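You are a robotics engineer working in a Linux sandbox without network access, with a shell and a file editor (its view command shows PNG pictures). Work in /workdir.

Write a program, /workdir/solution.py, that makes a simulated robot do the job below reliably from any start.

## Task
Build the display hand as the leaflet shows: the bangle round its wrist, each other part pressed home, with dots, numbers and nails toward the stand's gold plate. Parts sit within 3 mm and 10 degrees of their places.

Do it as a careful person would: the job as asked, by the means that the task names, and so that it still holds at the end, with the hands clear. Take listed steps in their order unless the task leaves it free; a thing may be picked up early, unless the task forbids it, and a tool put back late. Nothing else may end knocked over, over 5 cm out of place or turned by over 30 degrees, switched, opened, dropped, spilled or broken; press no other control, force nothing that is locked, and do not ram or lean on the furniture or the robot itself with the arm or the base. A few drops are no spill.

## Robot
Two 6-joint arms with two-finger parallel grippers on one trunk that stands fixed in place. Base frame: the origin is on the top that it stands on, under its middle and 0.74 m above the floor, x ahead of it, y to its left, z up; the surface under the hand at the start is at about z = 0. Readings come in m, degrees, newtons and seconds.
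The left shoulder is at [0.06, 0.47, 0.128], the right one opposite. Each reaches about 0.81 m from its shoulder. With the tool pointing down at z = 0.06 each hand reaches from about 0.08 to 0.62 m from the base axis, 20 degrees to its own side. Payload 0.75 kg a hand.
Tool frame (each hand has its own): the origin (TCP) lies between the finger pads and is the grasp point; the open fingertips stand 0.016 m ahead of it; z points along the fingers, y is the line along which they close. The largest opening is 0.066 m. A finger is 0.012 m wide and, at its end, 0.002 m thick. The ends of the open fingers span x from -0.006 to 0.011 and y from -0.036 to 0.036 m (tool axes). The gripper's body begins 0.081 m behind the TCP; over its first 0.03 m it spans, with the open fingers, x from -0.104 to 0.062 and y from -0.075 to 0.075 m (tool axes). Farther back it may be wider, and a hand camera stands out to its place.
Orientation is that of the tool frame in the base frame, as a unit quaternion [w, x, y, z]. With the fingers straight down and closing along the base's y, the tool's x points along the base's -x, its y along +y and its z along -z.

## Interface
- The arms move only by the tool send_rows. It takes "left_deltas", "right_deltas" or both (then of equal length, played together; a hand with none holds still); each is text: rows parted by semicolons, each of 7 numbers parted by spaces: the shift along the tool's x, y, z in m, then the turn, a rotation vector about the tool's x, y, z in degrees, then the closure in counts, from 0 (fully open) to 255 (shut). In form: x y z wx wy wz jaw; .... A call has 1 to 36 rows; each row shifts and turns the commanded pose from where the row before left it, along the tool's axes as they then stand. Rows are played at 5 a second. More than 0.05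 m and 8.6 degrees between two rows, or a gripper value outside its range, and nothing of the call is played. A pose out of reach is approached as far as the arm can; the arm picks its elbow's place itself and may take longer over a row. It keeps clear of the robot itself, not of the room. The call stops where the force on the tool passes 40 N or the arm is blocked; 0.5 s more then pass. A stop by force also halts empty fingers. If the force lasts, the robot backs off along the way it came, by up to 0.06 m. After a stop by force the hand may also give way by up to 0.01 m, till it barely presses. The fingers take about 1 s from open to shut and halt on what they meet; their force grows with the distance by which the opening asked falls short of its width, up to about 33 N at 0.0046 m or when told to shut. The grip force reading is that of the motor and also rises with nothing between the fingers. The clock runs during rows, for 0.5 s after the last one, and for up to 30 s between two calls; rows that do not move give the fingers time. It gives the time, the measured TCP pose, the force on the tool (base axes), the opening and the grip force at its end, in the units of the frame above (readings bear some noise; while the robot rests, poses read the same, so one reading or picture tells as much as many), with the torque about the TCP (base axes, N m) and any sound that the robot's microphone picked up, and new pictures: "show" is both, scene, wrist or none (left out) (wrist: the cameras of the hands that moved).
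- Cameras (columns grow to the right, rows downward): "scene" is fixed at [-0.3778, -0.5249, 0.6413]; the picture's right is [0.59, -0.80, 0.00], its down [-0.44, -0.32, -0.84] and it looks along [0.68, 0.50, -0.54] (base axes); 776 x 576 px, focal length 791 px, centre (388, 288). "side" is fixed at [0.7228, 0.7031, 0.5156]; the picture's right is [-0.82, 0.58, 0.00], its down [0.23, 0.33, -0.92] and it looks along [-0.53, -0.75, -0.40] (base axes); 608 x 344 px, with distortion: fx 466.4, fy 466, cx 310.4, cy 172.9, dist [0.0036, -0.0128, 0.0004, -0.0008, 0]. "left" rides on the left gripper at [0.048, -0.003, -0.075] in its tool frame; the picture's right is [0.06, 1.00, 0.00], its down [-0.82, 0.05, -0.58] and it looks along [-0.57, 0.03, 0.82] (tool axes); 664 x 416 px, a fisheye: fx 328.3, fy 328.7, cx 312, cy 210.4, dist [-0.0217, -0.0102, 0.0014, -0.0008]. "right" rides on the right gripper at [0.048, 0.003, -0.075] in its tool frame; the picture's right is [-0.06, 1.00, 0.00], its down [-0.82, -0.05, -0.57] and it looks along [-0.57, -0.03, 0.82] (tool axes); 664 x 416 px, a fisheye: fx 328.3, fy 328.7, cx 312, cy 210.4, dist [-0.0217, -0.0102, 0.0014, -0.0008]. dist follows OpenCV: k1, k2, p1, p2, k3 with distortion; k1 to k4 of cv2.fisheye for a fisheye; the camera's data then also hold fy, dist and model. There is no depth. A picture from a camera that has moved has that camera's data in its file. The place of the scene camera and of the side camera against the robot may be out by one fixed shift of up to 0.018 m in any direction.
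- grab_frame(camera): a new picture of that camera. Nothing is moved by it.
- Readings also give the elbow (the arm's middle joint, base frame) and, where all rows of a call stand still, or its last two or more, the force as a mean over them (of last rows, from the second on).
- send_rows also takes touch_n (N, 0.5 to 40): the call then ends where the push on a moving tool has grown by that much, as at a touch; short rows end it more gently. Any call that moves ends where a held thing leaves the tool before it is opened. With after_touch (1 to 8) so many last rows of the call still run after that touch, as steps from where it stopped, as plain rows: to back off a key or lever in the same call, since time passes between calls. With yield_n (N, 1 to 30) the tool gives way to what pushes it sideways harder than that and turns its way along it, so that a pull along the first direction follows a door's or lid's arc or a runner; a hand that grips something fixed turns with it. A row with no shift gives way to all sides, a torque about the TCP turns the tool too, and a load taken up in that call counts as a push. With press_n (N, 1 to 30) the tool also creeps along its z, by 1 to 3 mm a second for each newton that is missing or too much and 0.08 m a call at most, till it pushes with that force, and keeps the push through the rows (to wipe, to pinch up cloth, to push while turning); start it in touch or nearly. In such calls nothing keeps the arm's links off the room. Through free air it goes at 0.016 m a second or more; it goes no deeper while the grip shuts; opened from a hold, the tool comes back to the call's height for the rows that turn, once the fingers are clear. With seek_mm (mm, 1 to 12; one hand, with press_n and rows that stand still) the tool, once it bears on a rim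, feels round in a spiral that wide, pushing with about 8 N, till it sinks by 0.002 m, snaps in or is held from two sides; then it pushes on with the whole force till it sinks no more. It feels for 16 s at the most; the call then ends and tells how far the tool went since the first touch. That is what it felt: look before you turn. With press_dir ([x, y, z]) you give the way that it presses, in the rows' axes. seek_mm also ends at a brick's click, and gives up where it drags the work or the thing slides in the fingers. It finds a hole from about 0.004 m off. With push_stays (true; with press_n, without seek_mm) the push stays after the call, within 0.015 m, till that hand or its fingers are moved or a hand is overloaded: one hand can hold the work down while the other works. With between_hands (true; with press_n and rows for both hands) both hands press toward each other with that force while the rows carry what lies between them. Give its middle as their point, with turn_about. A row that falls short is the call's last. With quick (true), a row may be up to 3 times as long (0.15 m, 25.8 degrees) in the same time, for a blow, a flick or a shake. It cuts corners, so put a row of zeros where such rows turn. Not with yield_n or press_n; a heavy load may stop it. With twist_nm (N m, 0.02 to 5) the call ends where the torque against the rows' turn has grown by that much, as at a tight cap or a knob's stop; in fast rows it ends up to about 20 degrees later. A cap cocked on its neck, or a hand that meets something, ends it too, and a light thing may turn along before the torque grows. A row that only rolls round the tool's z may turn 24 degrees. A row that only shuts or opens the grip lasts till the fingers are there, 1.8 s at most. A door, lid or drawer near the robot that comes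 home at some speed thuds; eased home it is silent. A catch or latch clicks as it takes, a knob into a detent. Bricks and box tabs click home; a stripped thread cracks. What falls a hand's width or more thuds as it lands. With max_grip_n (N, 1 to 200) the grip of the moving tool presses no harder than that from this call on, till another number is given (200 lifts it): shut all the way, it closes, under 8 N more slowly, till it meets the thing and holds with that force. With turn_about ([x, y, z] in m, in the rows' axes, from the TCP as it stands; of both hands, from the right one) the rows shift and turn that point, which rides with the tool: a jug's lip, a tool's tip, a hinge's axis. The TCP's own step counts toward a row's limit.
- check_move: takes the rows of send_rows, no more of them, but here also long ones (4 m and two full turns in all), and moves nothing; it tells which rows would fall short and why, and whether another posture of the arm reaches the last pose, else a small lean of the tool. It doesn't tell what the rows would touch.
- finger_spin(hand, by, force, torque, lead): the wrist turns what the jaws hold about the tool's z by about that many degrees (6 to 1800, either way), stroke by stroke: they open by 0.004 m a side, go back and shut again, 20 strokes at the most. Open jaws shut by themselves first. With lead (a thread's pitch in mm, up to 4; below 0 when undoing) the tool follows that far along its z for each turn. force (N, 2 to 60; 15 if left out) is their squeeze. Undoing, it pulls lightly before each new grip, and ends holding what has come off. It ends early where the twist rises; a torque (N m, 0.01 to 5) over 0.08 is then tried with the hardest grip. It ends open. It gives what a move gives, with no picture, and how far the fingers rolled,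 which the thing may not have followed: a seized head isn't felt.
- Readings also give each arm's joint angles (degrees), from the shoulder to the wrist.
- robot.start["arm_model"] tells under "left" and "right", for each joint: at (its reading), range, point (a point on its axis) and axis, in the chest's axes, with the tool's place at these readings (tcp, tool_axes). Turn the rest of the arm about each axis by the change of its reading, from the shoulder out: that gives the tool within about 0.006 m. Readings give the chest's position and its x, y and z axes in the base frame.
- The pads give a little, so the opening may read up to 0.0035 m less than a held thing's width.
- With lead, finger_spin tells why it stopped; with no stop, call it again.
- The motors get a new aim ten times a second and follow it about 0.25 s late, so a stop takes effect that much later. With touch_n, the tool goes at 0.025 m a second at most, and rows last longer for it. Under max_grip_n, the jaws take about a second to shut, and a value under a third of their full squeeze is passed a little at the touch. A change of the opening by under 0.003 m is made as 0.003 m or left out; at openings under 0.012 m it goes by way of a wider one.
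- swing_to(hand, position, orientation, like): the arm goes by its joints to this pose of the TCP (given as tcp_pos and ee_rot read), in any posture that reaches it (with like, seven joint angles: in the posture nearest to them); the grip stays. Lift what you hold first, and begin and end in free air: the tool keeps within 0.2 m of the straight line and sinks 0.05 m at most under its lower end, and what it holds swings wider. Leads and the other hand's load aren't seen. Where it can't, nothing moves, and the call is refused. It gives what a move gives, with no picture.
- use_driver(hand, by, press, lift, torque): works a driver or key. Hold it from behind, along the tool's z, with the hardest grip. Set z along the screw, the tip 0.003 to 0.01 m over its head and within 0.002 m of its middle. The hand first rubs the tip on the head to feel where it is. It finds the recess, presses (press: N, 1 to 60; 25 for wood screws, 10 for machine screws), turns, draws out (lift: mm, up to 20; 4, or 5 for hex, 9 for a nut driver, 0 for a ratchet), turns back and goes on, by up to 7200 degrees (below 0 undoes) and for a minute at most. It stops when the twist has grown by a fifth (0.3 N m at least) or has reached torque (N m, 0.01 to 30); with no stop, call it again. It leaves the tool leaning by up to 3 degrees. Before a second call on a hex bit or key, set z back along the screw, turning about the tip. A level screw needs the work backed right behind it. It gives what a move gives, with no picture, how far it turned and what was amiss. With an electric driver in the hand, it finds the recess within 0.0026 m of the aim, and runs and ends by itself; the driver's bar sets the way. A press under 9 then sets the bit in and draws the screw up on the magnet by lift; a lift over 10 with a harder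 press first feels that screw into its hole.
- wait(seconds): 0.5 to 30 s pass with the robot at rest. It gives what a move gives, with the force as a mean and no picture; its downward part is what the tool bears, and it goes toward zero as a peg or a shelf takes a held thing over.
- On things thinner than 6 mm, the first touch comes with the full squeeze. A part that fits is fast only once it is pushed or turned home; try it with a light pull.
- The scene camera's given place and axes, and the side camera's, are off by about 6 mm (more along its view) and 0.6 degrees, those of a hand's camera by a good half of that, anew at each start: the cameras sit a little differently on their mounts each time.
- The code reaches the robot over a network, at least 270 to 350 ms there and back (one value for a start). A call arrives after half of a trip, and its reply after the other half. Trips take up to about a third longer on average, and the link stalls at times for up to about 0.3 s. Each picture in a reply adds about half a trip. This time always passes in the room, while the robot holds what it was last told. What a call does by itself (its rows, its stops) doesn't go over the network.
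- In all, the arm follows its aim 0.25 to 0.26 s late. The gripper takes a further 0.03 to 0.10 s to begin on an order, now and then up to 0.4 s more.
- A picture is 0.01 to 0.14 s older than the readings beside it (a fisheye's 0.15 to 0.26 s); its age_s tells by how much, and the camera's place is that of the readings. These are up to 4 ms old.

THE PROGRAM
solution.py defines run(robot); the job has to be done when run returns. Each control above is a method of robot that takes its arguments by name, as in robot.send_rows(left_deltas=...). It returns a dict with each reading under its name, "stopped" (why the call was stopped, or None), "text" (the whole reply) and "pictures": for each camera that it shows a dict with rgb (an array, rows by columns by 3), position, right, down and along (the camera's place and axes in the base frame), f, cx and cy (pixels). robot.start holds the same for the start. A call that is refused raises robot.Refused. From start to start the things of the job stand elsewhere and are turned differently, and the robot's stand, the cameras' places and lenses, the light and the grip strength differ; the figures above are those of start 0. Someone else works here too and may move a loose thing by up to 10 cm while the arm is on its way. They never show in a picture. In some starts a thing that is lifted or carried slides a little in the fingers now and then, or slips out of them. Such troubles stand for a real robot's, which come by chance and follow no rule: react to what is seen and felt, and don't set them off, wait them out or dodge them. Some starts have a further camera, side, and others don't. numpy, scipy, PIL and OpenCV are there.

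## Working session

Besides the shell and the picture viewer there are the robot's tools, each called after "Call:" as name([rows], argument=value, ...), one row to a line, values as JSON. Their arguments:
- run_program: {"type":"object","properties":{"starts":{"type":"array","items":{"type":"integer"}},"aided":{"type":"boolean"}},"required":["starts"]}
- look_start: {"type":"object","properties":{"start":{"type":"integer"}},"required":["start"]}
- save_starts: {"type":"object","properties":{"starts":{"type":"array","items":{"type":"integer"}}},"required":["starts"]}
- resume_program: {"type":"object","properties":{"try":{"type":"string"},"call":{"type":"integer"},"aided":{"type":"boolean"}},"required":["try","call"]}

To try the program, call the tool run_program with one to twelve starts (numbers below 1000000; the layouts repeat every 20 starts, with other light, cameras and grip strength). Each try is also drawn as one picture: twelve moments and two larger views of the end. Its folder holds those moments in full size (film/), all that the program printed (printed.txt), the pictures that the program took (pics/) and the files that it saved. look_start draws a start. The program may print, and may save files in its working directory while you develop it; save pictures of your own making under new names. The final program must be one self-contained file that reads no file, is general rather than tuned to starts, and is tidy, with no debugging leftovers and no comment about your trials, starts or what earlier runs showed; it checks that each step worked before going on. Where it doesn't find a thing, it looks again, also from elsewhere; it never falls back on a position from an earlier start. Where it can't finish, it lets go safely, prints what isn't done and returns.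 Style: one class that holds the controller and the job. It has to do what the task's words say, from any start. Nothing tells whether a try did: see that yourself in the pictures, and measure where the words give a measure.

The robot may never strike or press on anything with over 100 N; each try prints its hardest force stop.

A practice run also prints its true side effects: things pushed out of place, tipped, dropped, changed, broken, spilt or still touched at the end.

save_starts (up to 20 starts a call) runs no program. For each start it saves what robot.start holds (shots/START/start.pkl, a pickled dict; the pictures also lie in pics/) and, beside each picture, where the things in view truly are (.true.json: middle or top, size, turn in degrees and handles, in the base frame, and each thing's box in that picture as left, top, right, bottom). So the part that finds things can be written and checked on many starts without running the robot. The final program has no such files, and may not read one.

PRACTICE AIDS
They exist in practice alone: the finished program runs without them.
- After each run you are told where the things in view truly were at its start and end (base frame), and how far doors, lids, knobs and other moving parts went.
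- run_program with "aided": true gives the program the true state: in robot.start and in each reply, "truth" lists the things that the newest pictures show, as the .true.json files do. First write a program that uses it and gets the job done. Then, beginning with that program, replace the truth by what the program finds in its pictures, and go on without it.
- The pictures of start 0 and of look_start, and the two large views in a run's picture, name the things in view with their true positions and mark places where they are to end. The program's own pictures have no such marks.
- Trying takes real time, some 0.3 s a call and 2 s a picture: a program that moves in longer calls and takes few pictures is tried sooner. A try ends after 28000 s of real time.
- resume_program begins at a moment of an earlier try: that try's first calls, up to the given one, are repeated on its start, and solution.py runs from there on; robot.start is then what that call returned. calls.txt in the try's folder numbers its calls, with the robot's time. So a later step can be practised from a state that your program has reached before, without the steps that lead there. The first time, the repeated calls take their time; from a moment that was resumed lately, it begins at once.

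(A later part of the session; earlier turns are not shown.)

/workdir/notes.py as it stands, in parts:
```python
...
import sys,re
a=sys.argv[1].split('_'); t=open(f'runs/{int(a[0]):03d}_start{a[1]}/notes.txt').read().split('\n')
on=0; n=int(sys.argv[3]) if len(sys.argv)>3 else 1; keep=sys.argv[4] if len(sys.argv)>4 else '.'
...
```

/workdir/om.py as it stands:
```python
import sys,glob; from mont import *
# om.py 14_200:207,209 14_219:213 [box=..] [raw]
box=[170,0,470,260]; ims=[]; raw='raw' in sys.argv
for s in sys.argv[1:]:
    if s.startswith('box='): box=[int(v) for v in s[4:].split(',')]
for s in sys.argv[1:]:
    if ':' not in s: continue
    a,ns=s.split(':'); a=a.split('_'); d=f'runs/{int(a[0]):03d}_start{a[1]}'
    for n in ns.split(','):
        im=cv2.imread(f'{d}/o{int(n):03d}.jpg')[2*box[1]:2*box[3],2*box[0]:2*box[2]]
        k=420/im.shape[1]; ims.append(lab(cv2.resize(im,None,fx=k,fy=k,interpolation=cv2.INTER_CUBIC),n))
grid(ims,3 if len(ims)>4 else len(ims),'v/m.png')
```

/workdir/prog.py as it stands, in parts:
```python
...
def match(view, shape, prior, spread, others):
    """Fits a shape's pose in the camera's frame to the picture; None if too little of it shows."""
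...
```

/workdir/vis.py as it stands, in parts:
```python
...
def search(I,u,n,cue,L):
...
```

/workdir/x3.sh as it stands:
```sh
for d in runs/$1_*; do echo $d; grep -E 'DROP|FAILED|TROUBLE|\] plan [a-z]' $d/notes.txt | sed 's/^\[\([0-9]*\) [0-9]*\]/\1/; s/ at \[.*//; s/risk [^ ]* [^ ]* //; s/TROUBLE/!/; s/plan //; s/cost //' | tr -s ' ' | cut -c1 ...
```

```bash
cd /workdir && sh x3.sh 023
```

```text
runs/023_start300
22 wrist 0.96 left ;33 DROP wrist 0.69;36 ! wrist it slipped out of the jaws;46 wrist 4.79 left TO [168.2 180.3 19.7] up -0.05;53 ! wrist the jaws do not get to it;55 wrist 5.21 left TO [168.2 180.3 20.8] up -0.05;66 ! wrist it slipped out of the jaws;77 wrist 5.19 left TO [168.2 180.3 18.9] up -0.05;118 wrist 3.01 left TO [168.2 180.3 8.2] up 0.98;136 ! wrist the jaws missed it;146 wrist 2.99 left TO [168.2 180.3 8.1] up 0.98;158 ! wrist the jaws missed it;168 wrist 2.54 left TO [168.2 180.3 8.3] up 0.98;313 ! wrist it is nowhere to be seen;421 ! wrist it is nowhere to be seen;526 ! wrist it is nowhere to be seen;641 ! wrist it is nowhere to be seen;762 ! wrist it is nowhere to be seen;762 FAILED wrist;
runs/023_start303
22 wrist 0.84 left ;34 DROP wrist 0.32;37 ! wrist it slipped out of the jaws;47 wrist 0.84 left ;93 bangle 2.29 left ;105 DROP bangle 0.48;108 ! bangle it slipped out of the jaws;118 bangle 2.16 left ;173 palm 0.88 left ;186 DROP palm 0.80;189 ! palm it slipped out of the jaws;199 palm 5.18 left TO [217.6 291.4 20.6] up 0.50;234 ! palm it slipped out of the jaws;245 palm 0.94 left ;
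runs/023_start305
22 wrist 1.16 left ;33 DROP wrist 0.72;37 ! wrist it slipped out of the jaws;98 wrist 2.23 left ;139 bangle 2.24 left ;151 DROP bangle 0.70;154 ! bangle it slipped out of the jaws;164 bangle 7.17 left ;200 palm 1.06 left ;213 DROP palm 0.51;216 ! palm it slipped out of the jaws;226 ! palm no grasp reaches both the part and its seat;228 ! palm no grasp reaches both the part and its seat;230 ! palm no grasp reaches both the part and its seat;232 ! palm no grasp reaches both the part and its seat;234 ! palm no grasp reaches both the part and its seat;236 ! palm no grasp reaches both the part and its seat;238 ! palm no grasp reaches both the part and its seat;240 ! palm no grasp reaches both the part and its seat;242 ! palm no grasp reaches both the part and its seat;244 ! palm no grasp reaches both the part and its seat;246 ! palm no grasp reaches both the part and its seat;246 FAILED palm;
runs/023_start308
25 wrist 0.82 left ;37 DROP wrist 0.70;40 ! wrist it slipped out of the jaws;56 wrist 4.20 left TO [233.7 143.7 8.2] up 0.98;164 wrist 0.90 left ;199 bangle 2.61 left ;211 DROP bangle 0.59;214 ! bangle it slipped out of the jaws;224 bangle 2.66 left ;280 palm 1.08 left ;292 DROP palm 0.83;295 ! palm it slipped out of the jaws;305 palm 6.70 left TO [233.7 143.7 20.3] up 0.50;399 ! palm it is nowhere to be seen;489 ! palm it is nowhere to be seen;575 ! palm it is nowhere to be seen;604 ! palm no grasp reaches both the part and its seat;606 ! palm no grasp reaches both the part and its seat;608 ! palm no grasp reaches both the part and its seat;610 ! palm no grasp reaches both the part and its seat;612 ! palm no grasp reaches both the part and its seat;614 ! palm no grasp reaches both the part and its seat;616 ! palm no grasp reaches both the part and its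 seat;616 FAILED palm;
```

```bash
cd /workdir && sed -n '/^\[36 /,/^\[172 /p' runs/023_start300/notes.txt | grep -v 'miss\|vantage\|=====\|way' | sed 's/^\[\([0-9]*\) [0-9]*\]/\1/; s/sta [^ ]* //; s/ ban .*//; s/ risk.* at / /' | tr -s ' ' | cut -c1-120 | grep -v 'look$'; ls runs/023_start300/o* | head -50 | sed 's/.*o//; s/.jpg//' | tr '\n' ' '
```

```text
36 TROUBLE wrist it slipped out of the jaws
[43] look pal 0.66/12/0.3
43 scores ['wri'] [[80]]
[43] look wri 0.81/51/0.3
46 scores ['wri'] [[76, 45]]
[46] look wri 0.77/98/0.3
46 plan RELAY [7.1 6.7 7.3 6.8]
46 plan wrist cost 4.79 [-0.5 11.7 48. ] z [ 0. -1. -0.2] y [-1. -0. 0.] q [ 62.5 16.6 108.7 3.4 62.7 -156. ]
[49] look wri 0.55/153/1.3
53 at [-3.2 1.5 -5.6 -0.6 -0.6 0.1] q [ 66.4 13.9 111.4 12.7 46.3 -67.6]
53 TROUBLE wrist the jaws do not get to it
55 plan RELAY [7.1 7.1 7.3 7.3]
55 plan wrist cost 5.21 [-0.2 11.7 48. ] z [ 0. -1. 0.2] y [1. 0. 0.] q [ 70.5 7.7 121.2 -0.7 40.8 -10.5]
[59] look wri 0.67/128/2.4 pal 0.85/168/1.4
64 at [-0.1 -0.3 2.7 0.3 -0.1 -0.3] q [ 75.1 20. 103.1 -9.6 58. 134.1]
65 gripped 19.0 want 20.3 F [-1.3 2. 2.6] [-0.3 0.2 5. 0.1 -0.3 -0.1]
66 ! stopped in row 6 (left hand): the held thing left the tool; the commanded pose is now the None F [-1. -0.7 0.8] w 0
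66 TROUBLE wrist it slipped out of the jaws
[74] look pal 0.85/181/0.3
74 scores ['wri'] [[53]]
[74] look wri 0.54/73/0.0
77 scores ['wri'] [[74]]
[77] look wri 0.74/100/0.5
77 plan RELAY [7.1 7.1 7.2 7.3]
77 plan wrist cost 5.19 [-0.7 11.7 48. ] z [ 0.1 -1. 0.2] y [1. 0.1 0. ] q [ 70.9 8.1 121.1 -0.1 41. -14.9]
[80] look wri 0.71/142/2.2 pal 0.91/150/0.2
90 at [ 1.8 -1.2 -0.6 0.3 0.3 0.1] q [ 74.3 21. 100.6 -8.3 60. 128.2]
91 gripped 19.0 want 20.3 F [-0.1 0. 3.4] [ 1.2 -0.7 0.9 0.3 0.2 -0.1]
93 shifted wrist 0.43 -> 0.80 [ 1.9 0.6 -6.5 2.8 -2. 1.9]
[93] look wri 0.80/135/6.8 pal 0.91/87/0.3
107 down [ 0.8 2.6 10.1 -1.9 -0.4 0.6] F [ 1.1 -2.3 25.5]
115 scores ['wri'] [[84, 41, 51]]
[115] look wri 0.84/74/1.1
118 scores ['wri'] [[46, 52, 84]]
[118] look wri 0.84/98/0.2
118 plan RELAY [4.9 4.1 4. 5.1]
118 plan wrist cost 3.01 [ 2.1 9.9 53.8] z [-0.2 -0.9 -0.3] y [ 1. -0.2 0. ] q [ 81.5 34. 91.1 -21.2 106.8 163. ]
[121] look wri 0.69/161/3.8 pal 0.92/53/1.6
135 at [-0.9 -0.1 -1.1 -0.1 -0.7 0.1] q [75. 36.8 83.5 -7.9 94.8 -5.5]
136 gripped 0.0 want 20.3 F [-0.7 3.5 3.2] [-1.9 -0.8 1.6 -0.1 -0.2 0.2]
[143] look sta 0.89/84/0.3
143 shifted bangle 0.03 -> 0.94 [ 22.5 -16.2 0.5 -0.3 0. 0.3]
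143 shifted palm 0.13 -> 0.86 [-14.3 8.5 0. 0.1 0. -5.4]
[143] look pal 0.86/118/16.6
143 scores ['wri'] [[83, 43]]
[143] look wri 0.83/76/1.1
146 scores ['wri'] [[58, 87]]
[146] look wri 0.88/100/1.5
146 plan RELAY [4.7 4. 4. 4.9]
146 plan wrist cost 2.99 [ 1.7 10. 53.8] z [-0.2 -0.9 -0.3] y [ 1. -0.2 0. ] q [ 80.3 34.3 90.6 -20.1 107.2 164.2]
[149] look wri 0.63/152/1.5 pal 0.92/40/1.5
157 at [-1.2 -0.9 -2. 0.2 -0.7 0.2] q [ 78.7 30.9 93. -11.3 88.7 -11.6]
158 gripped 0.0 want 20.3 F [ 0.2 -1.7 2.2] [-1.4 -1.2 -1.3 0.1 -0.8 0.1]
165 scores ['wri'] [[87, 47]]
[165] look wri 0.88/76/0.3
168 scores ['wri'] [[92, 48, 59]]
[168] look wri 0.92/98/0.1
168 plan RELAY [4. 3.4 4. 3.5]
168 plan wrist cost 2.54 [ 2.4 8.1 56.1] z [-0.2 -0.8 -0.6] y [ 1. -0.3 0. ] q [ 91.7 13.7 116.9 -40.3 74.8 139.1]
[171] look wri 0.72/159/0.7
177 at [-0.9 0.2 -1.7 0.2 -0.2 0.2] q [70.9 28.4 95.7 -2.1 88.5 4.8]
178 gripped 19.1 want 20.3 F [-0.2 -3.3 2.2] [-0.6 -0.9 0.5 -0. -0.2 0.2]
[180] look wri 0.38/210/2.8
188 down [-0.8 2.8 13.9 -0.4 0.1 -0.7] F [-1.5 -1.4 9.7]
196 scores ['wri'] [[79]]
[196] look wri 0.79/106/1.5
199 scores ['wri'] [[93]]
[199] look wri 0.93/132/0.3
199 marks ['wrist'] 0.5 -0.3
202 scores ['wri'] [[90]]
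[202] look wri 0.90/131/0.3
202 marks ['wrist'] 0.5 -0.3
205 scores ['wri'] [[85]]
[205] look wri 0.85/133/0.4
205 marks ['wrist'] 0.5 0.5
209 scores ['wri'] [[89]]
[209] look wri 0.89/132/0.3
209 marks ['wrist'] 0.5 0.5
[212] look pal 0.76/314/1.3
212 scores ['wri'] [[81]]
[212] look wri 0.81/133/0.4
212 marks ['wrist'] 0.5 0.5
215 scores ['wri'] [[80]]
[215] look wri 0.81/100/1.4
218 scores ['wri'] [[93, 46]]
[218] look wri 0.93/134/0.3
218 marks ['wrist'] 0.5 -0.4
221 scores ['wri'] [[90]]
[221] look wri 0.91/131/0.3
221 marks ['wrist'] 0.5 -0.3
224 scores ['wri'] [[83]]
[224] look wri 0.83/133/0.5
224 marks ['wrist'] 0.5 0.5
228 scores ['wri'] [[89]]
[228] look wri 0.89/131/0.3
228 marks ['wrist'] 0.5 0.5
[231] look pal 0.79/314/0.9
231 scores ['wri'] [[82, 42]]
[231] look wri 0.82/133/0.4
231 marks ['wrist'] 0.5 0.5
[234] look pal 0.96/230/0.3
234 scores ['wri'] [[51]]
[234] look wri 0.74/45/0.8
237 scores ['wri'] [[92, 51]]
[237] look wri 0.92/136/0.3
237 marks ['wrist'] 0.5 -0.3
240 scores ['wri'] [[90]]
[240] look wri 0.90/132/0.3
240 marks ['wrist'] 0.5 -0.3
243 scores ['wri'] [[85]]
[243] look wri 0.85/138/0.4
243 marks ['wrist'] 0.5 0.5
247 scores ['wri'] [[87]]
[247] look wri 0.88/132/0.3
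247 marks ['wrist'] 0.5 0.5
[250] look pal 0.79/316/0.9
250 scores ['wri'] [[81]]
[250] look wri 0.82/137/0.4
250 marks ['wrist'] 0.5 0.5
[253] look pal 0.88/65/0.4
253 scores ['wri'] [[]]
256 scores ['wri'] [[44, 41]]
[259] look sta 0.93/147/1.1
259 scores ['wri'] [[]]
262 scores ['wri'] [[45]]
270 scores ['wri'] [[50]]
[270] look wri 0.59/47/0.6
[273] look sta 0.99/60/2.3
273 scores ['wri'] [[53]]
[276] look sta 0.98/187/0.8
276 scores ['wri'] [[]]
279 scores ['wri'] [[]]
283 scores ['wri'] [[]]
[287] look sta 0.97/109/0.6
287 scores ['wri'] [[]]
[290] look sta 0.98/151/0.5
290 scores ['wri'] [[]]
293 scores ['wri'] [[49]]
[293] look wri 0.49/62/0.2
296 scores ['wri'] [[]]
[299] look sta 0.99/140/0.4
299 scores ['wri'] [[]]
302 scores ['wri'] [[]]
306 scores ['wri'] [[]]
[310] look sta 0.76/21/0.5
310 scores ['wri'] [[50]]
[313] look sta 0.99/80/0.7
313 scores ['wri'] [[]]
313 TROUBLE wrist it is nowhere to be seen
[318] look sta 0.99/119/0.4
318 scores ['wri'] [[]]
[321] look sta 0.99/84/0.4
321 scores ['wri'] [[]]
[324] look sta 0.98/149/0.2
324 scores ['wri'] [[]]
327 scores ['wri'] [[54]]
[327] look wri 0.56/50/0.3
[330] look sta 1.00/28/0.2
330 scores ['wri'] [[51]]
[333] look sta 0.98/176/0.2
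333 scores ['wri'] [[]]
336 scores ['wri'] [[]]
340 scores ['wri'] [[40]]
[344] look sta 0.98/81/0.4
344 scores ['wri'] [[]]
348 scores ['wri'] [[47]]
[351] look sta 0.82/76/0.3
351 scores ['wri'] [[79]]
[351] look wri 0.92/49/2.0
354 scores ['wri'] [[90, 59]]
[354] look wri 0.91/112/1.1
354 marks ['wrist'] 0.5 -0.3
357 scores ['wri'] [[89]]
[357] look wri 0.90/128/0.5
357 marks ['wrist'] 0.5 -0.3
360 scores ['wri'] [[89]]
[360] look wri 0.90/133/0.5
360 marks ['wrist'] 0.5 0.5
363 scores ['wri'] [[53, 89]]
[363] look wri 0.90/66/2.1
366 scores ['wri'] [[91]]
[366] look wri 0.92/137/0.3
366 marks ['wrist'] 0.5 -0.4
369 scores ['wri'] [[90]]
[369] look wri 0.90/135/0.3
369 marks ['wrist'] 0.5 -0.3
372 scores ['wri'] [[88]]
[372] look wri 0.89/136/0.3
372 marks ['wrist'] 0.5 0.5
[377] look pal 0.90/25/0.2
[380] look pal 0.94/231/0.3
380 scores ['wri'] [[48]]
383 scores ['wri'] [[49]]
[383] look wri 0.57/100/1.3
386 scores ['wri'] [[92]]
[386] look wri 0.93/135/0.4
386 marks ['wrist'] 0.5 -0.3
389 scores ['wri'] [[90]]
[389] look wri 0.90/132/0.5
389 marks ['wrist'] 0.5 -0.3
392 scores ['wri'] [[84]]
[392] look wri 0.85/133/0.6
392 marks ['wrist'] 0.5 0.5
396 scores ['wri'] [[91]]
[396] look wri 0.91/131/0.4
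396 marks ['wrist'] 0.5 0.5
[399] look pal 0.77/308/0.9
399 scores ['wri'] [[79, 43]]
[399] look wri 0.80/137/0.6
399 marks ['wrist'] 0.5 0.5
402 scores ['wri'] [[]]
405 scores ['wri'] [[52]]
[405] look wri 0.88/27/0.5
408 scores ['wri'] [[92, 47]]
[408] look wri 0.93/136/0.4
408 marks ['wrist'] 0.5 -0.4
411 scores ['wri'] [[90]]
[411] look wri 0.90/132/0.4
411 marks ['wrist'] 0.5 -0.2
414 scores ['wri'] [[84]]
[414] look wri 0.84/137/0.5
414 marks ['wrist'] 0.5 0.5
418 scores ['wri'] [[87]]
[418] look wri 0.88/134/0.4
418 marks ['wrist'] 0.5 0.5
[421] look pal 0.78/309/0.9
421 scores ['wri'] [[81, 44]]
[421] look wri 0.81/141/0.4
421 marks ['wrist'] 0.5 0.5
421 TROUBLE wrist it is nowhere to be seen
426 scores ['wri'] [[80, 40]]
[426] look wri 0.80/105/1.6
429 scores ['wri'] [[93]]
[429] look wri 0.93/133/0.5
429 marks ['wrist'] 0.5 -0.4
432 scores ['wri'] [[90]]
[432] look wri 0.91/132/0.5
432 marks ['wrist'] 0.5 -0.3
435 scores ['wri'] [[82]]
[435] look wri 0.83/133/0.6
435 marks ['wrist'] 0.5 0.5
439 scores ['wri'] [[90]]
[439] look wri 0.90/131/0.4
439 marks ['wrist'] 0.5 0.5
[442] look pal 0.77/299/0.5
442 scores ['wri'] [[79]]
[442] look wri 0.80/136/0.6
442 marks ['wrist'] 0.5 0.5
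445 scores ['wri'] [[80]]
[445] look wri 0.81/100/1.6
448 scores ['wri'] [[93]]
[448] look wri 0.94/131/0.5
448 marks ['wrist'] 0.5 -0.4
451 scores ['wri'] [[89]]
[451] look wri 0.89/131/0.5
451 marks ['wrist'] 0.5 -0.3
454 scores ['wri'] [[84]]
[454] look wri 0.85/133/0.5
454 marks ['wrist'] 0.5 0.5
458 scores ['wri'] [[90]]
[458] look wri 0.91/132/0.4
458 marks ['wrist'] 0.5 0.5
[461] look pal 0.76/300/0.8
461 scores ['wri'] [[81]]
[461] look wri 0.81/133/0.6
461 marks ['wrist'] 0.5 0.5
[464] look pal 0.96/227/0.1
464 scores ['wri'] [[47]]
467 scores ['wri'] [[49]]
[467] look wri 0.83/27/0.1
470 scores ['wri'] [[91, 48]]
[470] look wri 0.92/136/0.5
470 marks ['wrist'] 0.5 -0.3
473 scores ['wri'] [[91]]
[473] look wri 0.91/132/0.5
473 marks ['wrist'] 0.5 -0.2
476 scores ['wri'] [[84]]
[476] look wri 0.85/136/0.4
476 marks ['wrist'] 0.5 0.5
480 scores ['wri'] [[89]]
[480] look wri 0.89/133/0.4
480 marks ['wrist'] 0.5 0.5
[483] look pal 0.79/314/0.8
483 scores ['wri'] [[81]]
[483] look wri 0.82/137/0.4
483 marks ['wrist'] 0.5 0.5
[486] look pal 0.89/62/0.4
486 scores ['wri'] [[]]
489 scores ['wri'] [[44]]
[492] look sta 0.91/157/0.7
492 scores ['wri'] [[]]
500 scores ['wri'] [[46]]
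[503] look sta 0.98/148/0.7
503 scores ['wri'] [[]]
506 scores ['wri'] [[49, 46, 50, 49]]
[506] look wri 0.51/60/0.3
509 scores ['wri'] [[]]
[512] look sta 0.99/138/0.3
512 scores ['wri'] [[]]
515 scores ['wri'] [[]]
519 scores ['wri'] [[]]
[523] look sta 0.71/21/0.1
523 scores ['wri'] [[49]]
[526] look sta 0.99/86/0.7
526 scores ['wri'] [[]]
526 TROUBLE wrist it is nowhere to be seen
[531] look sta 0.98/123/0.3
531 scores ['wri'] [[]]
[534] look sta 0.99/84/0.5
534 scores ['wri'] [[]]
[537] look sta 0.98/152/0.1
537 scores ['wri'] [[]]
540 scores ['wri'] [[47, 52]]
[540] look wri 0.54/51/0.2
[543] look sta 0.99/27/0.3
543 scores ['wri'] [[53]]
[546] look sta 0.98/178/0.7
546 scores ['wri'] [[]]
549 scores ['wri'] [[]]
553 scores ['wri'] [[]]
[557] look sta 0.98/80/0.6
557 scores ['wri'] [[]]
561 scores ['wri'] [[45]]
[564] look sta 0.81/81/0.7
564 scores ['wri'] [[]]
567 scores ['wri'] [[45, 89]]
[567] look wri 0.89/66/2.3
570 scores ['wri'] [[89]]
[570] look wri 0.90/137/0.4
570 marks ['wrist'] 0.5 -0.4
573 scores ['wri'] [[90]]
[573] look wri 0.90/137/0.3
573 marks ['wrist'] 0.5 -0.3
576 scores ['wri'] [[88]]
[576] look wri 0.89/137/0.3
576 marks ['wrist'] 0.5 0.5
[581] look pal 0.89/26/0.3
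[584] look pal 0.96/224/0.3
584 scores ['wri'] [[53]]
[584] look wri 0.79/45/1.0
587 scores ['wri'] [[91, 47]]
[587] look wri 0.91/135/0.5
587 marks ['wrist'] 0.5 -0.4
590 scores ['wri'] [[91]]
[590] look wri 0.91/130/0.4
590 marks ['wrist'] 0.5 -0.3
593 scores ['wri'] [[82]]
[593] look wri 0.83/133/0.6
593 marks ['wrist'] 0.5 0.5
597 scores ['wri'] [[88]]
[597] look wri 0.89/133/0.4
597 marks ['wrist'] 0.5 0.5
[600] look pal 0.78/312/0.8
600 scores ['wri'] [[80, 46]]
[600] look wri 0.80/136/0.5
600 marks ['wrist'] 0.5 0.5
603 scores ['wri'] [[78, 42]]
[603] look wri 0.78/103/1.8
606 scores ['wri'] [[92, 48]]
[606] look wri 0.93/133/0.6
606 marks ['wrist'] 0.5 -0.4
609 scores ['wri'] [[89]]
[609] look wri 0.89/132/0.6
609 marks ['wrist'] 0.5 -0.3
612 scores ['wri'] [[84]]
[612] look wri 0.85/133/0.6
612 marks ['wrist'] 0.5 0.5
616 scores ['wri'] [[90]]
[616] look wri 0.91/132/0.4
616 marks ['wrist'] 0.5 0.5
[619] look pal 0.79/303/0.5
619 scores ['wri'] [[80]]
[619] look wri 0.81/136/0.6
619 marks ['wrist'] 0.5 0.5
622 scores ['wri'] [[46]]
625 scores ['wri'] [[52]]
[625] look wri 0.87/28/0.4
628 scores ['wri'] [[92, 49]]
[628] look wri 0.93/137/0.4
628 marks ['wrist'] 0.5 -0.4
631 scores ['wri'] [[91]]
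[631] look wri 0.92/133/0.4
631 marks ['wrist'] 0.5 -0.3
634 scores ['wri'] [[84]]
[634] look wri 0.85/136/0.5
634 marks ['wrist'] 0.5 0.5
638 scores ['wri'] [[85]]
[638] look wri 0.86/133/0.5
638 marks ['wrist'] 0.5 0.5
[641] look pal 0.79/312/0.7
641 scores ['wri'] [[83]]
[641] look wri 0.83/139/0.5
641 marks ['wrist'] 0.5 0.5
641 TROUBLE wrist it is nowhere to be seen
646 scores ['wri'] [[81]]
[646] look wri 0.81/105/1.7
649 scores ['wri'] [[93, 47]]
[649] look wri 0.93/133/0.5
649 marks ['wrist'] 0.5 -0.4
652 scores ['wri'] [[89]]
[652] look wri 0.89/132/0.6
652 marks ['wrist'] 0.5 -0.3
655 scores ['wri'] [[84]]
[655] look wri 0.85/133/0.6
655 marks ['wrist'] 0.5 0.5
659 scores ['wri'] [[92]]
[659] look wri 0.92/131/0.5
659 marks ['wrist'] 0.5 0.5
[662] look pal 0.76/304/0.7
662 scores ['wri'] [[78]]
[662] look wri 0.78/137/0.7
662 marks ['wrist'] 0.5 0.5
665 scores ['wri'] [[81]]
[665] look wri 0.82/102/1.7
668 scores ['wri'] [[93]]
[668] look wri 0.94/135/0.4
668 marks ['wrist'] 0.5 -0.4
671 scores ['wri'] [[90]]
[671] look wri 0.91/131/0.5
671 marks ['wrist'] 0.5 -0.2
674 scores ['wri'] [[84]]
[674] look wri 0.85/133/0.6
674 marks ['wrist'] 0.5 0.5
678 scores ['wri'] [[90]]
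[678] look wri 0.91/132/0.4
678 marks ['wrist'] 0.5 0.5
[681] look pal 0.79/304/0.4
681 scores ['wri'] [[82]]
[681] look wri 0.83/133/0.6
681 marks ['wrist'] 0.5 0.5
[684] look pal 0.96/223/0.2
684 scores ['wri'] [[49]]
[684] look wri 0.82/43/0.7
687 scores ['wri'] [[92, 47]]
[687] look wri 0.93/136/0.5
687 marks ['wrist'] 0.5 -0.4
690 scores ['wri'] [[90]]
[690] look wri 0.91/132/0.5
690 marks ['wrist'] 0.5 -0.3
693 scores ['wri'] [[83]]
[693] look wri 0.84/135/0.5
693 marks ['wrist'] 0.5 0.5
697 scores ['wri'] [[90]]
[697] look wri 0.91/132/0.4
697 marks ['wrist'] 0.5 0.5
[700] look pal 0.78/319/0.5
700 scores ['wri'] [[82]]
[700] look wri 0.82/136/0.5
700 marks ['wrist'] 0.5 0.5
703 scores ['wri'] [[40, 51]]
[703] look wri 0.85/29/0.2
706 scores ['wri'] [[93, 49]]
[706] look wri 0.94/137/0.4
706 marks ['wrist'] 0.5 -0.3
709 scores ['wri'] [[90, 47]]
[709] look wri 0.91/132/0.5
709 marks ['wrist'] 0.5 -0.3
712 scores ['wri'] [[84]]
[712] look wri 0.85/136/0.5
712 marks ['wrist'] 0.5 0.5
716 scores ['wri'] [[87]]
[716] look wri 0.88/135/0.5
716 marks ['wrist'] 0.5 0.5
[719] look pal 0.78/311/0.8
719 scores ['wri'] [[82, 42]]
[719] look wri 0.82/139/0.5
719 marks ['wrist'] 0.5 0.5
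[722] look pal 0.89/63/0.4
722 scores ['wri'] [[]]
725 scores ['wri'] [[46]]
[728] look sta 0.91/156/0.7
728 scores ['wri'] [[40]]
736 scores ['wri'] [[47]]
[739] look sta 0.98/152/0.2
739 scores ['wri'] [[]]
742 scores ['wri'] [[46, 51]]
[742] look wri 0.54/51/0.3
[745] look sta 1.00/21/0.2
745 scores ['wri'] [[51]]
[748] look sta 0.98/176/0.7
748 scores ['wri'] [[]]
751 scores ['wri'] [[]]
755 scores ['wri'] [[]]
[759] look sta 0.99/81/0.4
759 scores ['wri'] [[]]
[762] look sta 0.99/84/0.6
762 scores ['wri'] [[]]
762 TROUBLE wrist it is nowhere to be seen
762 FAILED wrist
007 010 013 016 019 022 025 033 043 046 049 059 074 077 080 093 115 118 121 143 146 149 165 168 171 180 196 199 202 205 209 212 215 218 221 224 228 231 234 237 240 243 247 250 253 256 259 262 267 270 
```

```bash
cd /workdir && cat > nr.py <<'E'
# nr.py RUN_START from to [exclude regex] [width]: notes between two calls, capped
import sys,re
a=sys.argv[1].split('_'); lo,hi=int(sys.argv[2]),int(sys.argv[3]); ex=sys.argv[4] if len(sys.argv)>4 else 'miss|vantage|=====|way|RELAY'; w=int(sys.argv[5]) if len(sys.argv)>5 else 110; out=[]
for l in open(f'runs/{int(a[0]):03d}_start{a[1]}/notes.txt'):
    m=re.match(r'\[(\d+)[ \d]*\](.*)',l)
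    if m and lo<=int(m.group(1))<=hi and not re.search(ex,l): out.append((m.group(1)+re.sub(r'\s+',' ',m.group(2)).replace('[ ','[').replace('array',''))[:w])
print('\n'.join(out[:40]))
E
python3 om.py 23_300:46,93,118,149,180,199 box=130,20,530,320
```

```text
(no output)
```

View /workdir/v/m.png

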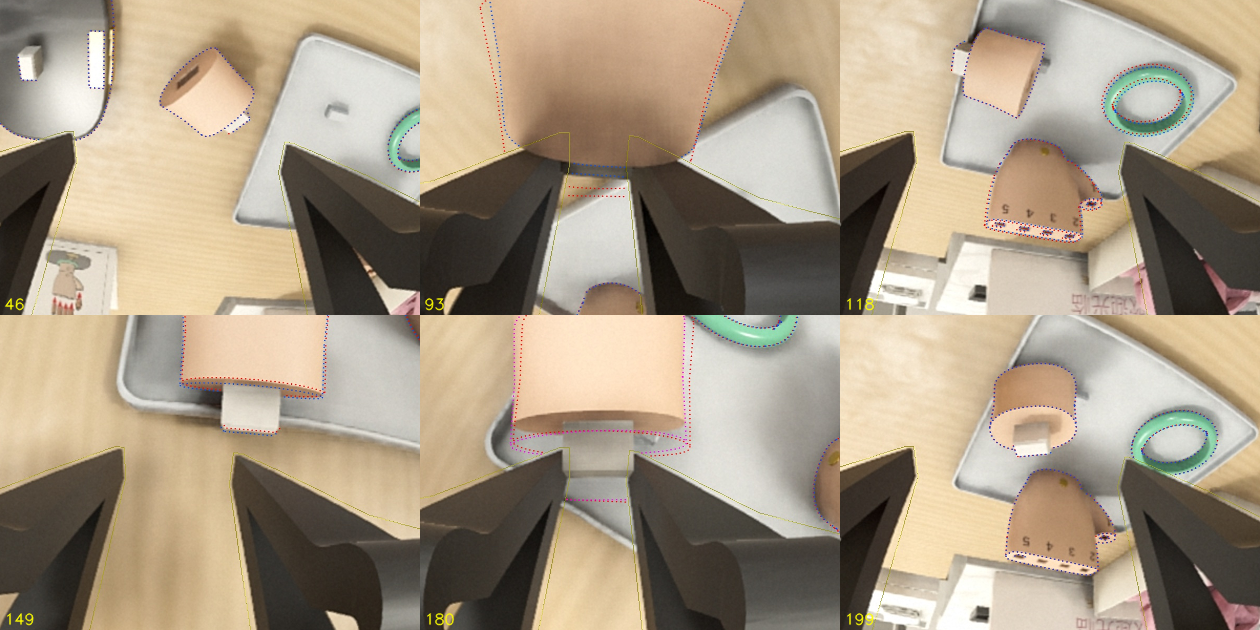

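```bash
cd /workdir && python3 nr.py 23_300 121 136 ZZZ 70 | cut -c1-60 | head -12; python3 nr.py 23_300 149 158 ZZZ 60; python3 om.py 23_300:121,146,168,171 box=60,0,600,416
```

```text
121 look wri 0.69/161/3.8 pal 0.92/53/1.6
123 miss left jaws [-2.2 1.5 -8.3] [0.9 0.5 0.4]
124 miss left jaws [-0.7 1.2 -4.6] [1.4 0.1 -0.2]
125 miss left jaws [1.1 -1.7 -4.1] [-0. -0.4 0.1]
126 miss left jaws [-1.1 -1. -4.2] [0. -0.1 0.7]
127 miss left jaws [-0.8 1.8 -3.3] [0.8 -0.3 0.6]
128 miss left jaws [-0.2 2.6 -2.5] [1. -0.3 0.6]
129 miss left jaws [1.9 -0.6 4.8] [-0. -0.1 0.1]
130 miss left jaws [-0.2 -2.2 3.7] [-0.3 -0.1 0.2]
135 at [-0.9 -0.1 -1.1 -0.1 -0.7 0.1] q [75. 36.8 83.5 -7.9 
136 gripped 0.0 want 20.3 F [-0.7 3.5 3.2] [-1.9 -0.8 1.6 -0
136 TROUBLE wrist the jaws missed it
149 look wri 0.63/152/1.5 pal 0.92/40/1.5
151 miss left jaws [-2.1 1. -7.1] [1.2 0.5 -0.1]
152 miss left jaws [0.6 -1.6 -3.6] [-0.1 -0.2 0.1]
153 miss left jaws [-1.6 0.1 -0.4] [0.4 -0. 0.1]
154 miss left jaws [0.6 -0.6 -1. ] [0.1 -0.3 0.1]
157 at [-1.2 -0.9 -2. 0.2 -0.7 0.2] q [78.7 30.9 93. -11.3 8
158 gripped 0.0 want 20.3 F [0.2 -1.7 2.2] [-1.4 -1.2 -1.3 0
158 TROUBLE wrist the jaws missed it
158 ===== wrist 6
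```

View /workdir/v/m.png

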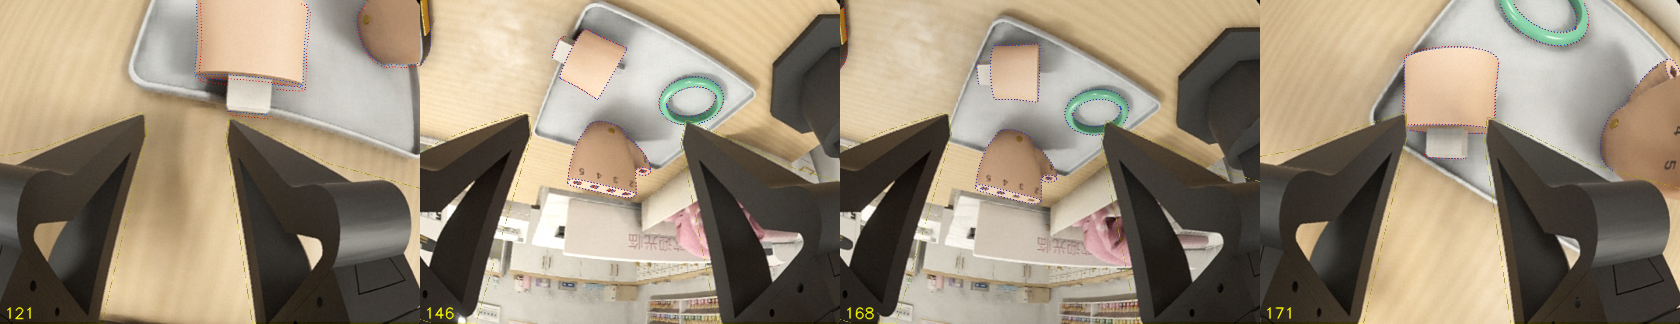

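```bash
cd /workdir && python3 nr.py 23_303 202 235 | cut -c1-100; python3 nr.py 23_308 306 350 'miss|vantage|RELAY|scores'| cut -c1-100 | head -14; python3 nr.py 23_305 40 98 'miss|vantage|RELAY|look' | cut -c1-50| tr '\n' ';' | sed "s/scores \['wri'\]//g; s/\['wrist'\]//g"
```

```text
202 look pal 0.70/187/2.5
209 at [-0.8 -0.3 0.7 0.1 0.5 -0.3] q [36. 14.5 119. 48.4 31.3 26.3]
210 gripped 23.2 want 23.0 F [1.8 -0.7 2.9] [-0.4 0. 0.8 0. 0.6 -0.2]
212 look pal 0.73/157/0.9
229 down [2.3 9.3 0.9 -0.4 -1.2 0.3] F [0. -2.9 6.6]
234 ! stopped in row 4 (left hand): the held thing left the tool; the commanded pose is now the None
234 TROUBLE palm it slipped out of the jaws
308 look sta 0.95/65/0.6 pal 0.73/154/2.1
314 at [0.3 -0.2 -0.1 -0.1 -0.4 0.1] q [57.4 5. 136.2 89.6 17.4 15.2]
315 gripped 22.8 want 23.0 F [0. -1.2 1.7] [0.2 -0.1 0.3 0.2 -0.2 0. ]
317 look sta 0.87/30/0.4 pal 0.70/154/6.2
317 way [([0., 0., 4.])]
335 down [1.9 6.1 0.3 -0.4 -0.9 0.5] F [1.9 -1.7 9.1]
342 ===== palm 2
348 look sta 0.48/25/0.2
44  [[88]];47  [[84]];47 marks  0.5 -0.0;50  [[85, 40]];50 marks  0.5 -0.0;53  [[89]];53 marks  0.5 0.5;56  [[79]];56 marks  0.5 0.5;60  [[87, 52]];60 marks  0.5 0.5;63  [[73]];66  [[83]];66 marks  0.5 -0.0;69  [[86, 50, 41]];69 marks  0.5 -0.0;72  [[88]];72 marks  0.5 0.5;75  [[79]];75 marks  0.5 0.5;79  [[89]];79 marks  0.5 0.5;82  [[80, 43]];85  [[83]];85 marks  0.5 -0.0;88  [[86, 40]];88 marks  0.5 -0.0;91  [[87]];91 marks  0.5 0.5;94  [[80]];94 marks  0.5 0.5;98  [[87]];98 marks  2.6 0.5;98 plan wrist cost 2.23 risk 0.0 0.0 left at [-2. ;
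```

```bash
cd /workdir && python3 om.py 23_308:305,317,348 box=60,0,600,416; python3 nr.py 23_308 345 400 'miss|RELAY|look' 60 | sed "s/scores \['pal'\]//g; s/vantage//"| tr '\n' ';'
```

```text
346  left [256.5 175.3 0. ] 0.34 22 -45 0;348  [[]];350  left [330. 180. 0.] 0.34 22 -38 0;351  [[]];353  left [150. 180. 0.] 0.34 22 -57 0;354  [[]];356  left [330. 0. 0.] 0.34 22 -52 0;357  [[]];359  left [330. 360. 0.] 0.34 22 -17 0;360  [[]];362  left [150. 0. 0.] 0.34 22 -68 0;363  [[48]];365  left [150. 360. 0.] 0.34 22 -30 0;366  [[]];370  right [193.5 -47.8 58.1] 0.3 30 55 0;373  right [330. -180. 0.] 0.34 22 38 0;374  [[47, 45]];376  right [150. -180. 0.] 0.34 22 57 0;377  [[42, 53, 52, 49]];379  right [111. -30.2 43.8] 0.22 30 -5 40;380  [[]];382  right [111. -30.2 43.8] 0.22 42 45 0;383  [[40]];385  right [111. -30.2 43.8] 0.22 30 -75 0;386 shifted bangle 0.61 -> 0.73 [-0.5 -0.2 -0.4 2.8 2.3 -0. ;386  [[]];388  right [111. -30.2 43.8] 0.22 42 95 0;389  [[]];391  right [111. -30.2 43.8] 0.22 30 -125 0;392  [[]];395  right [330. -360. 0.] 0.34 22 17 0;396  [[]];398  right [150. -360. 0.] 0.34 22 30 0;399  [[]];399 TROUBLE palm it is nowhere to be seen;399 ===== palm 3;
```

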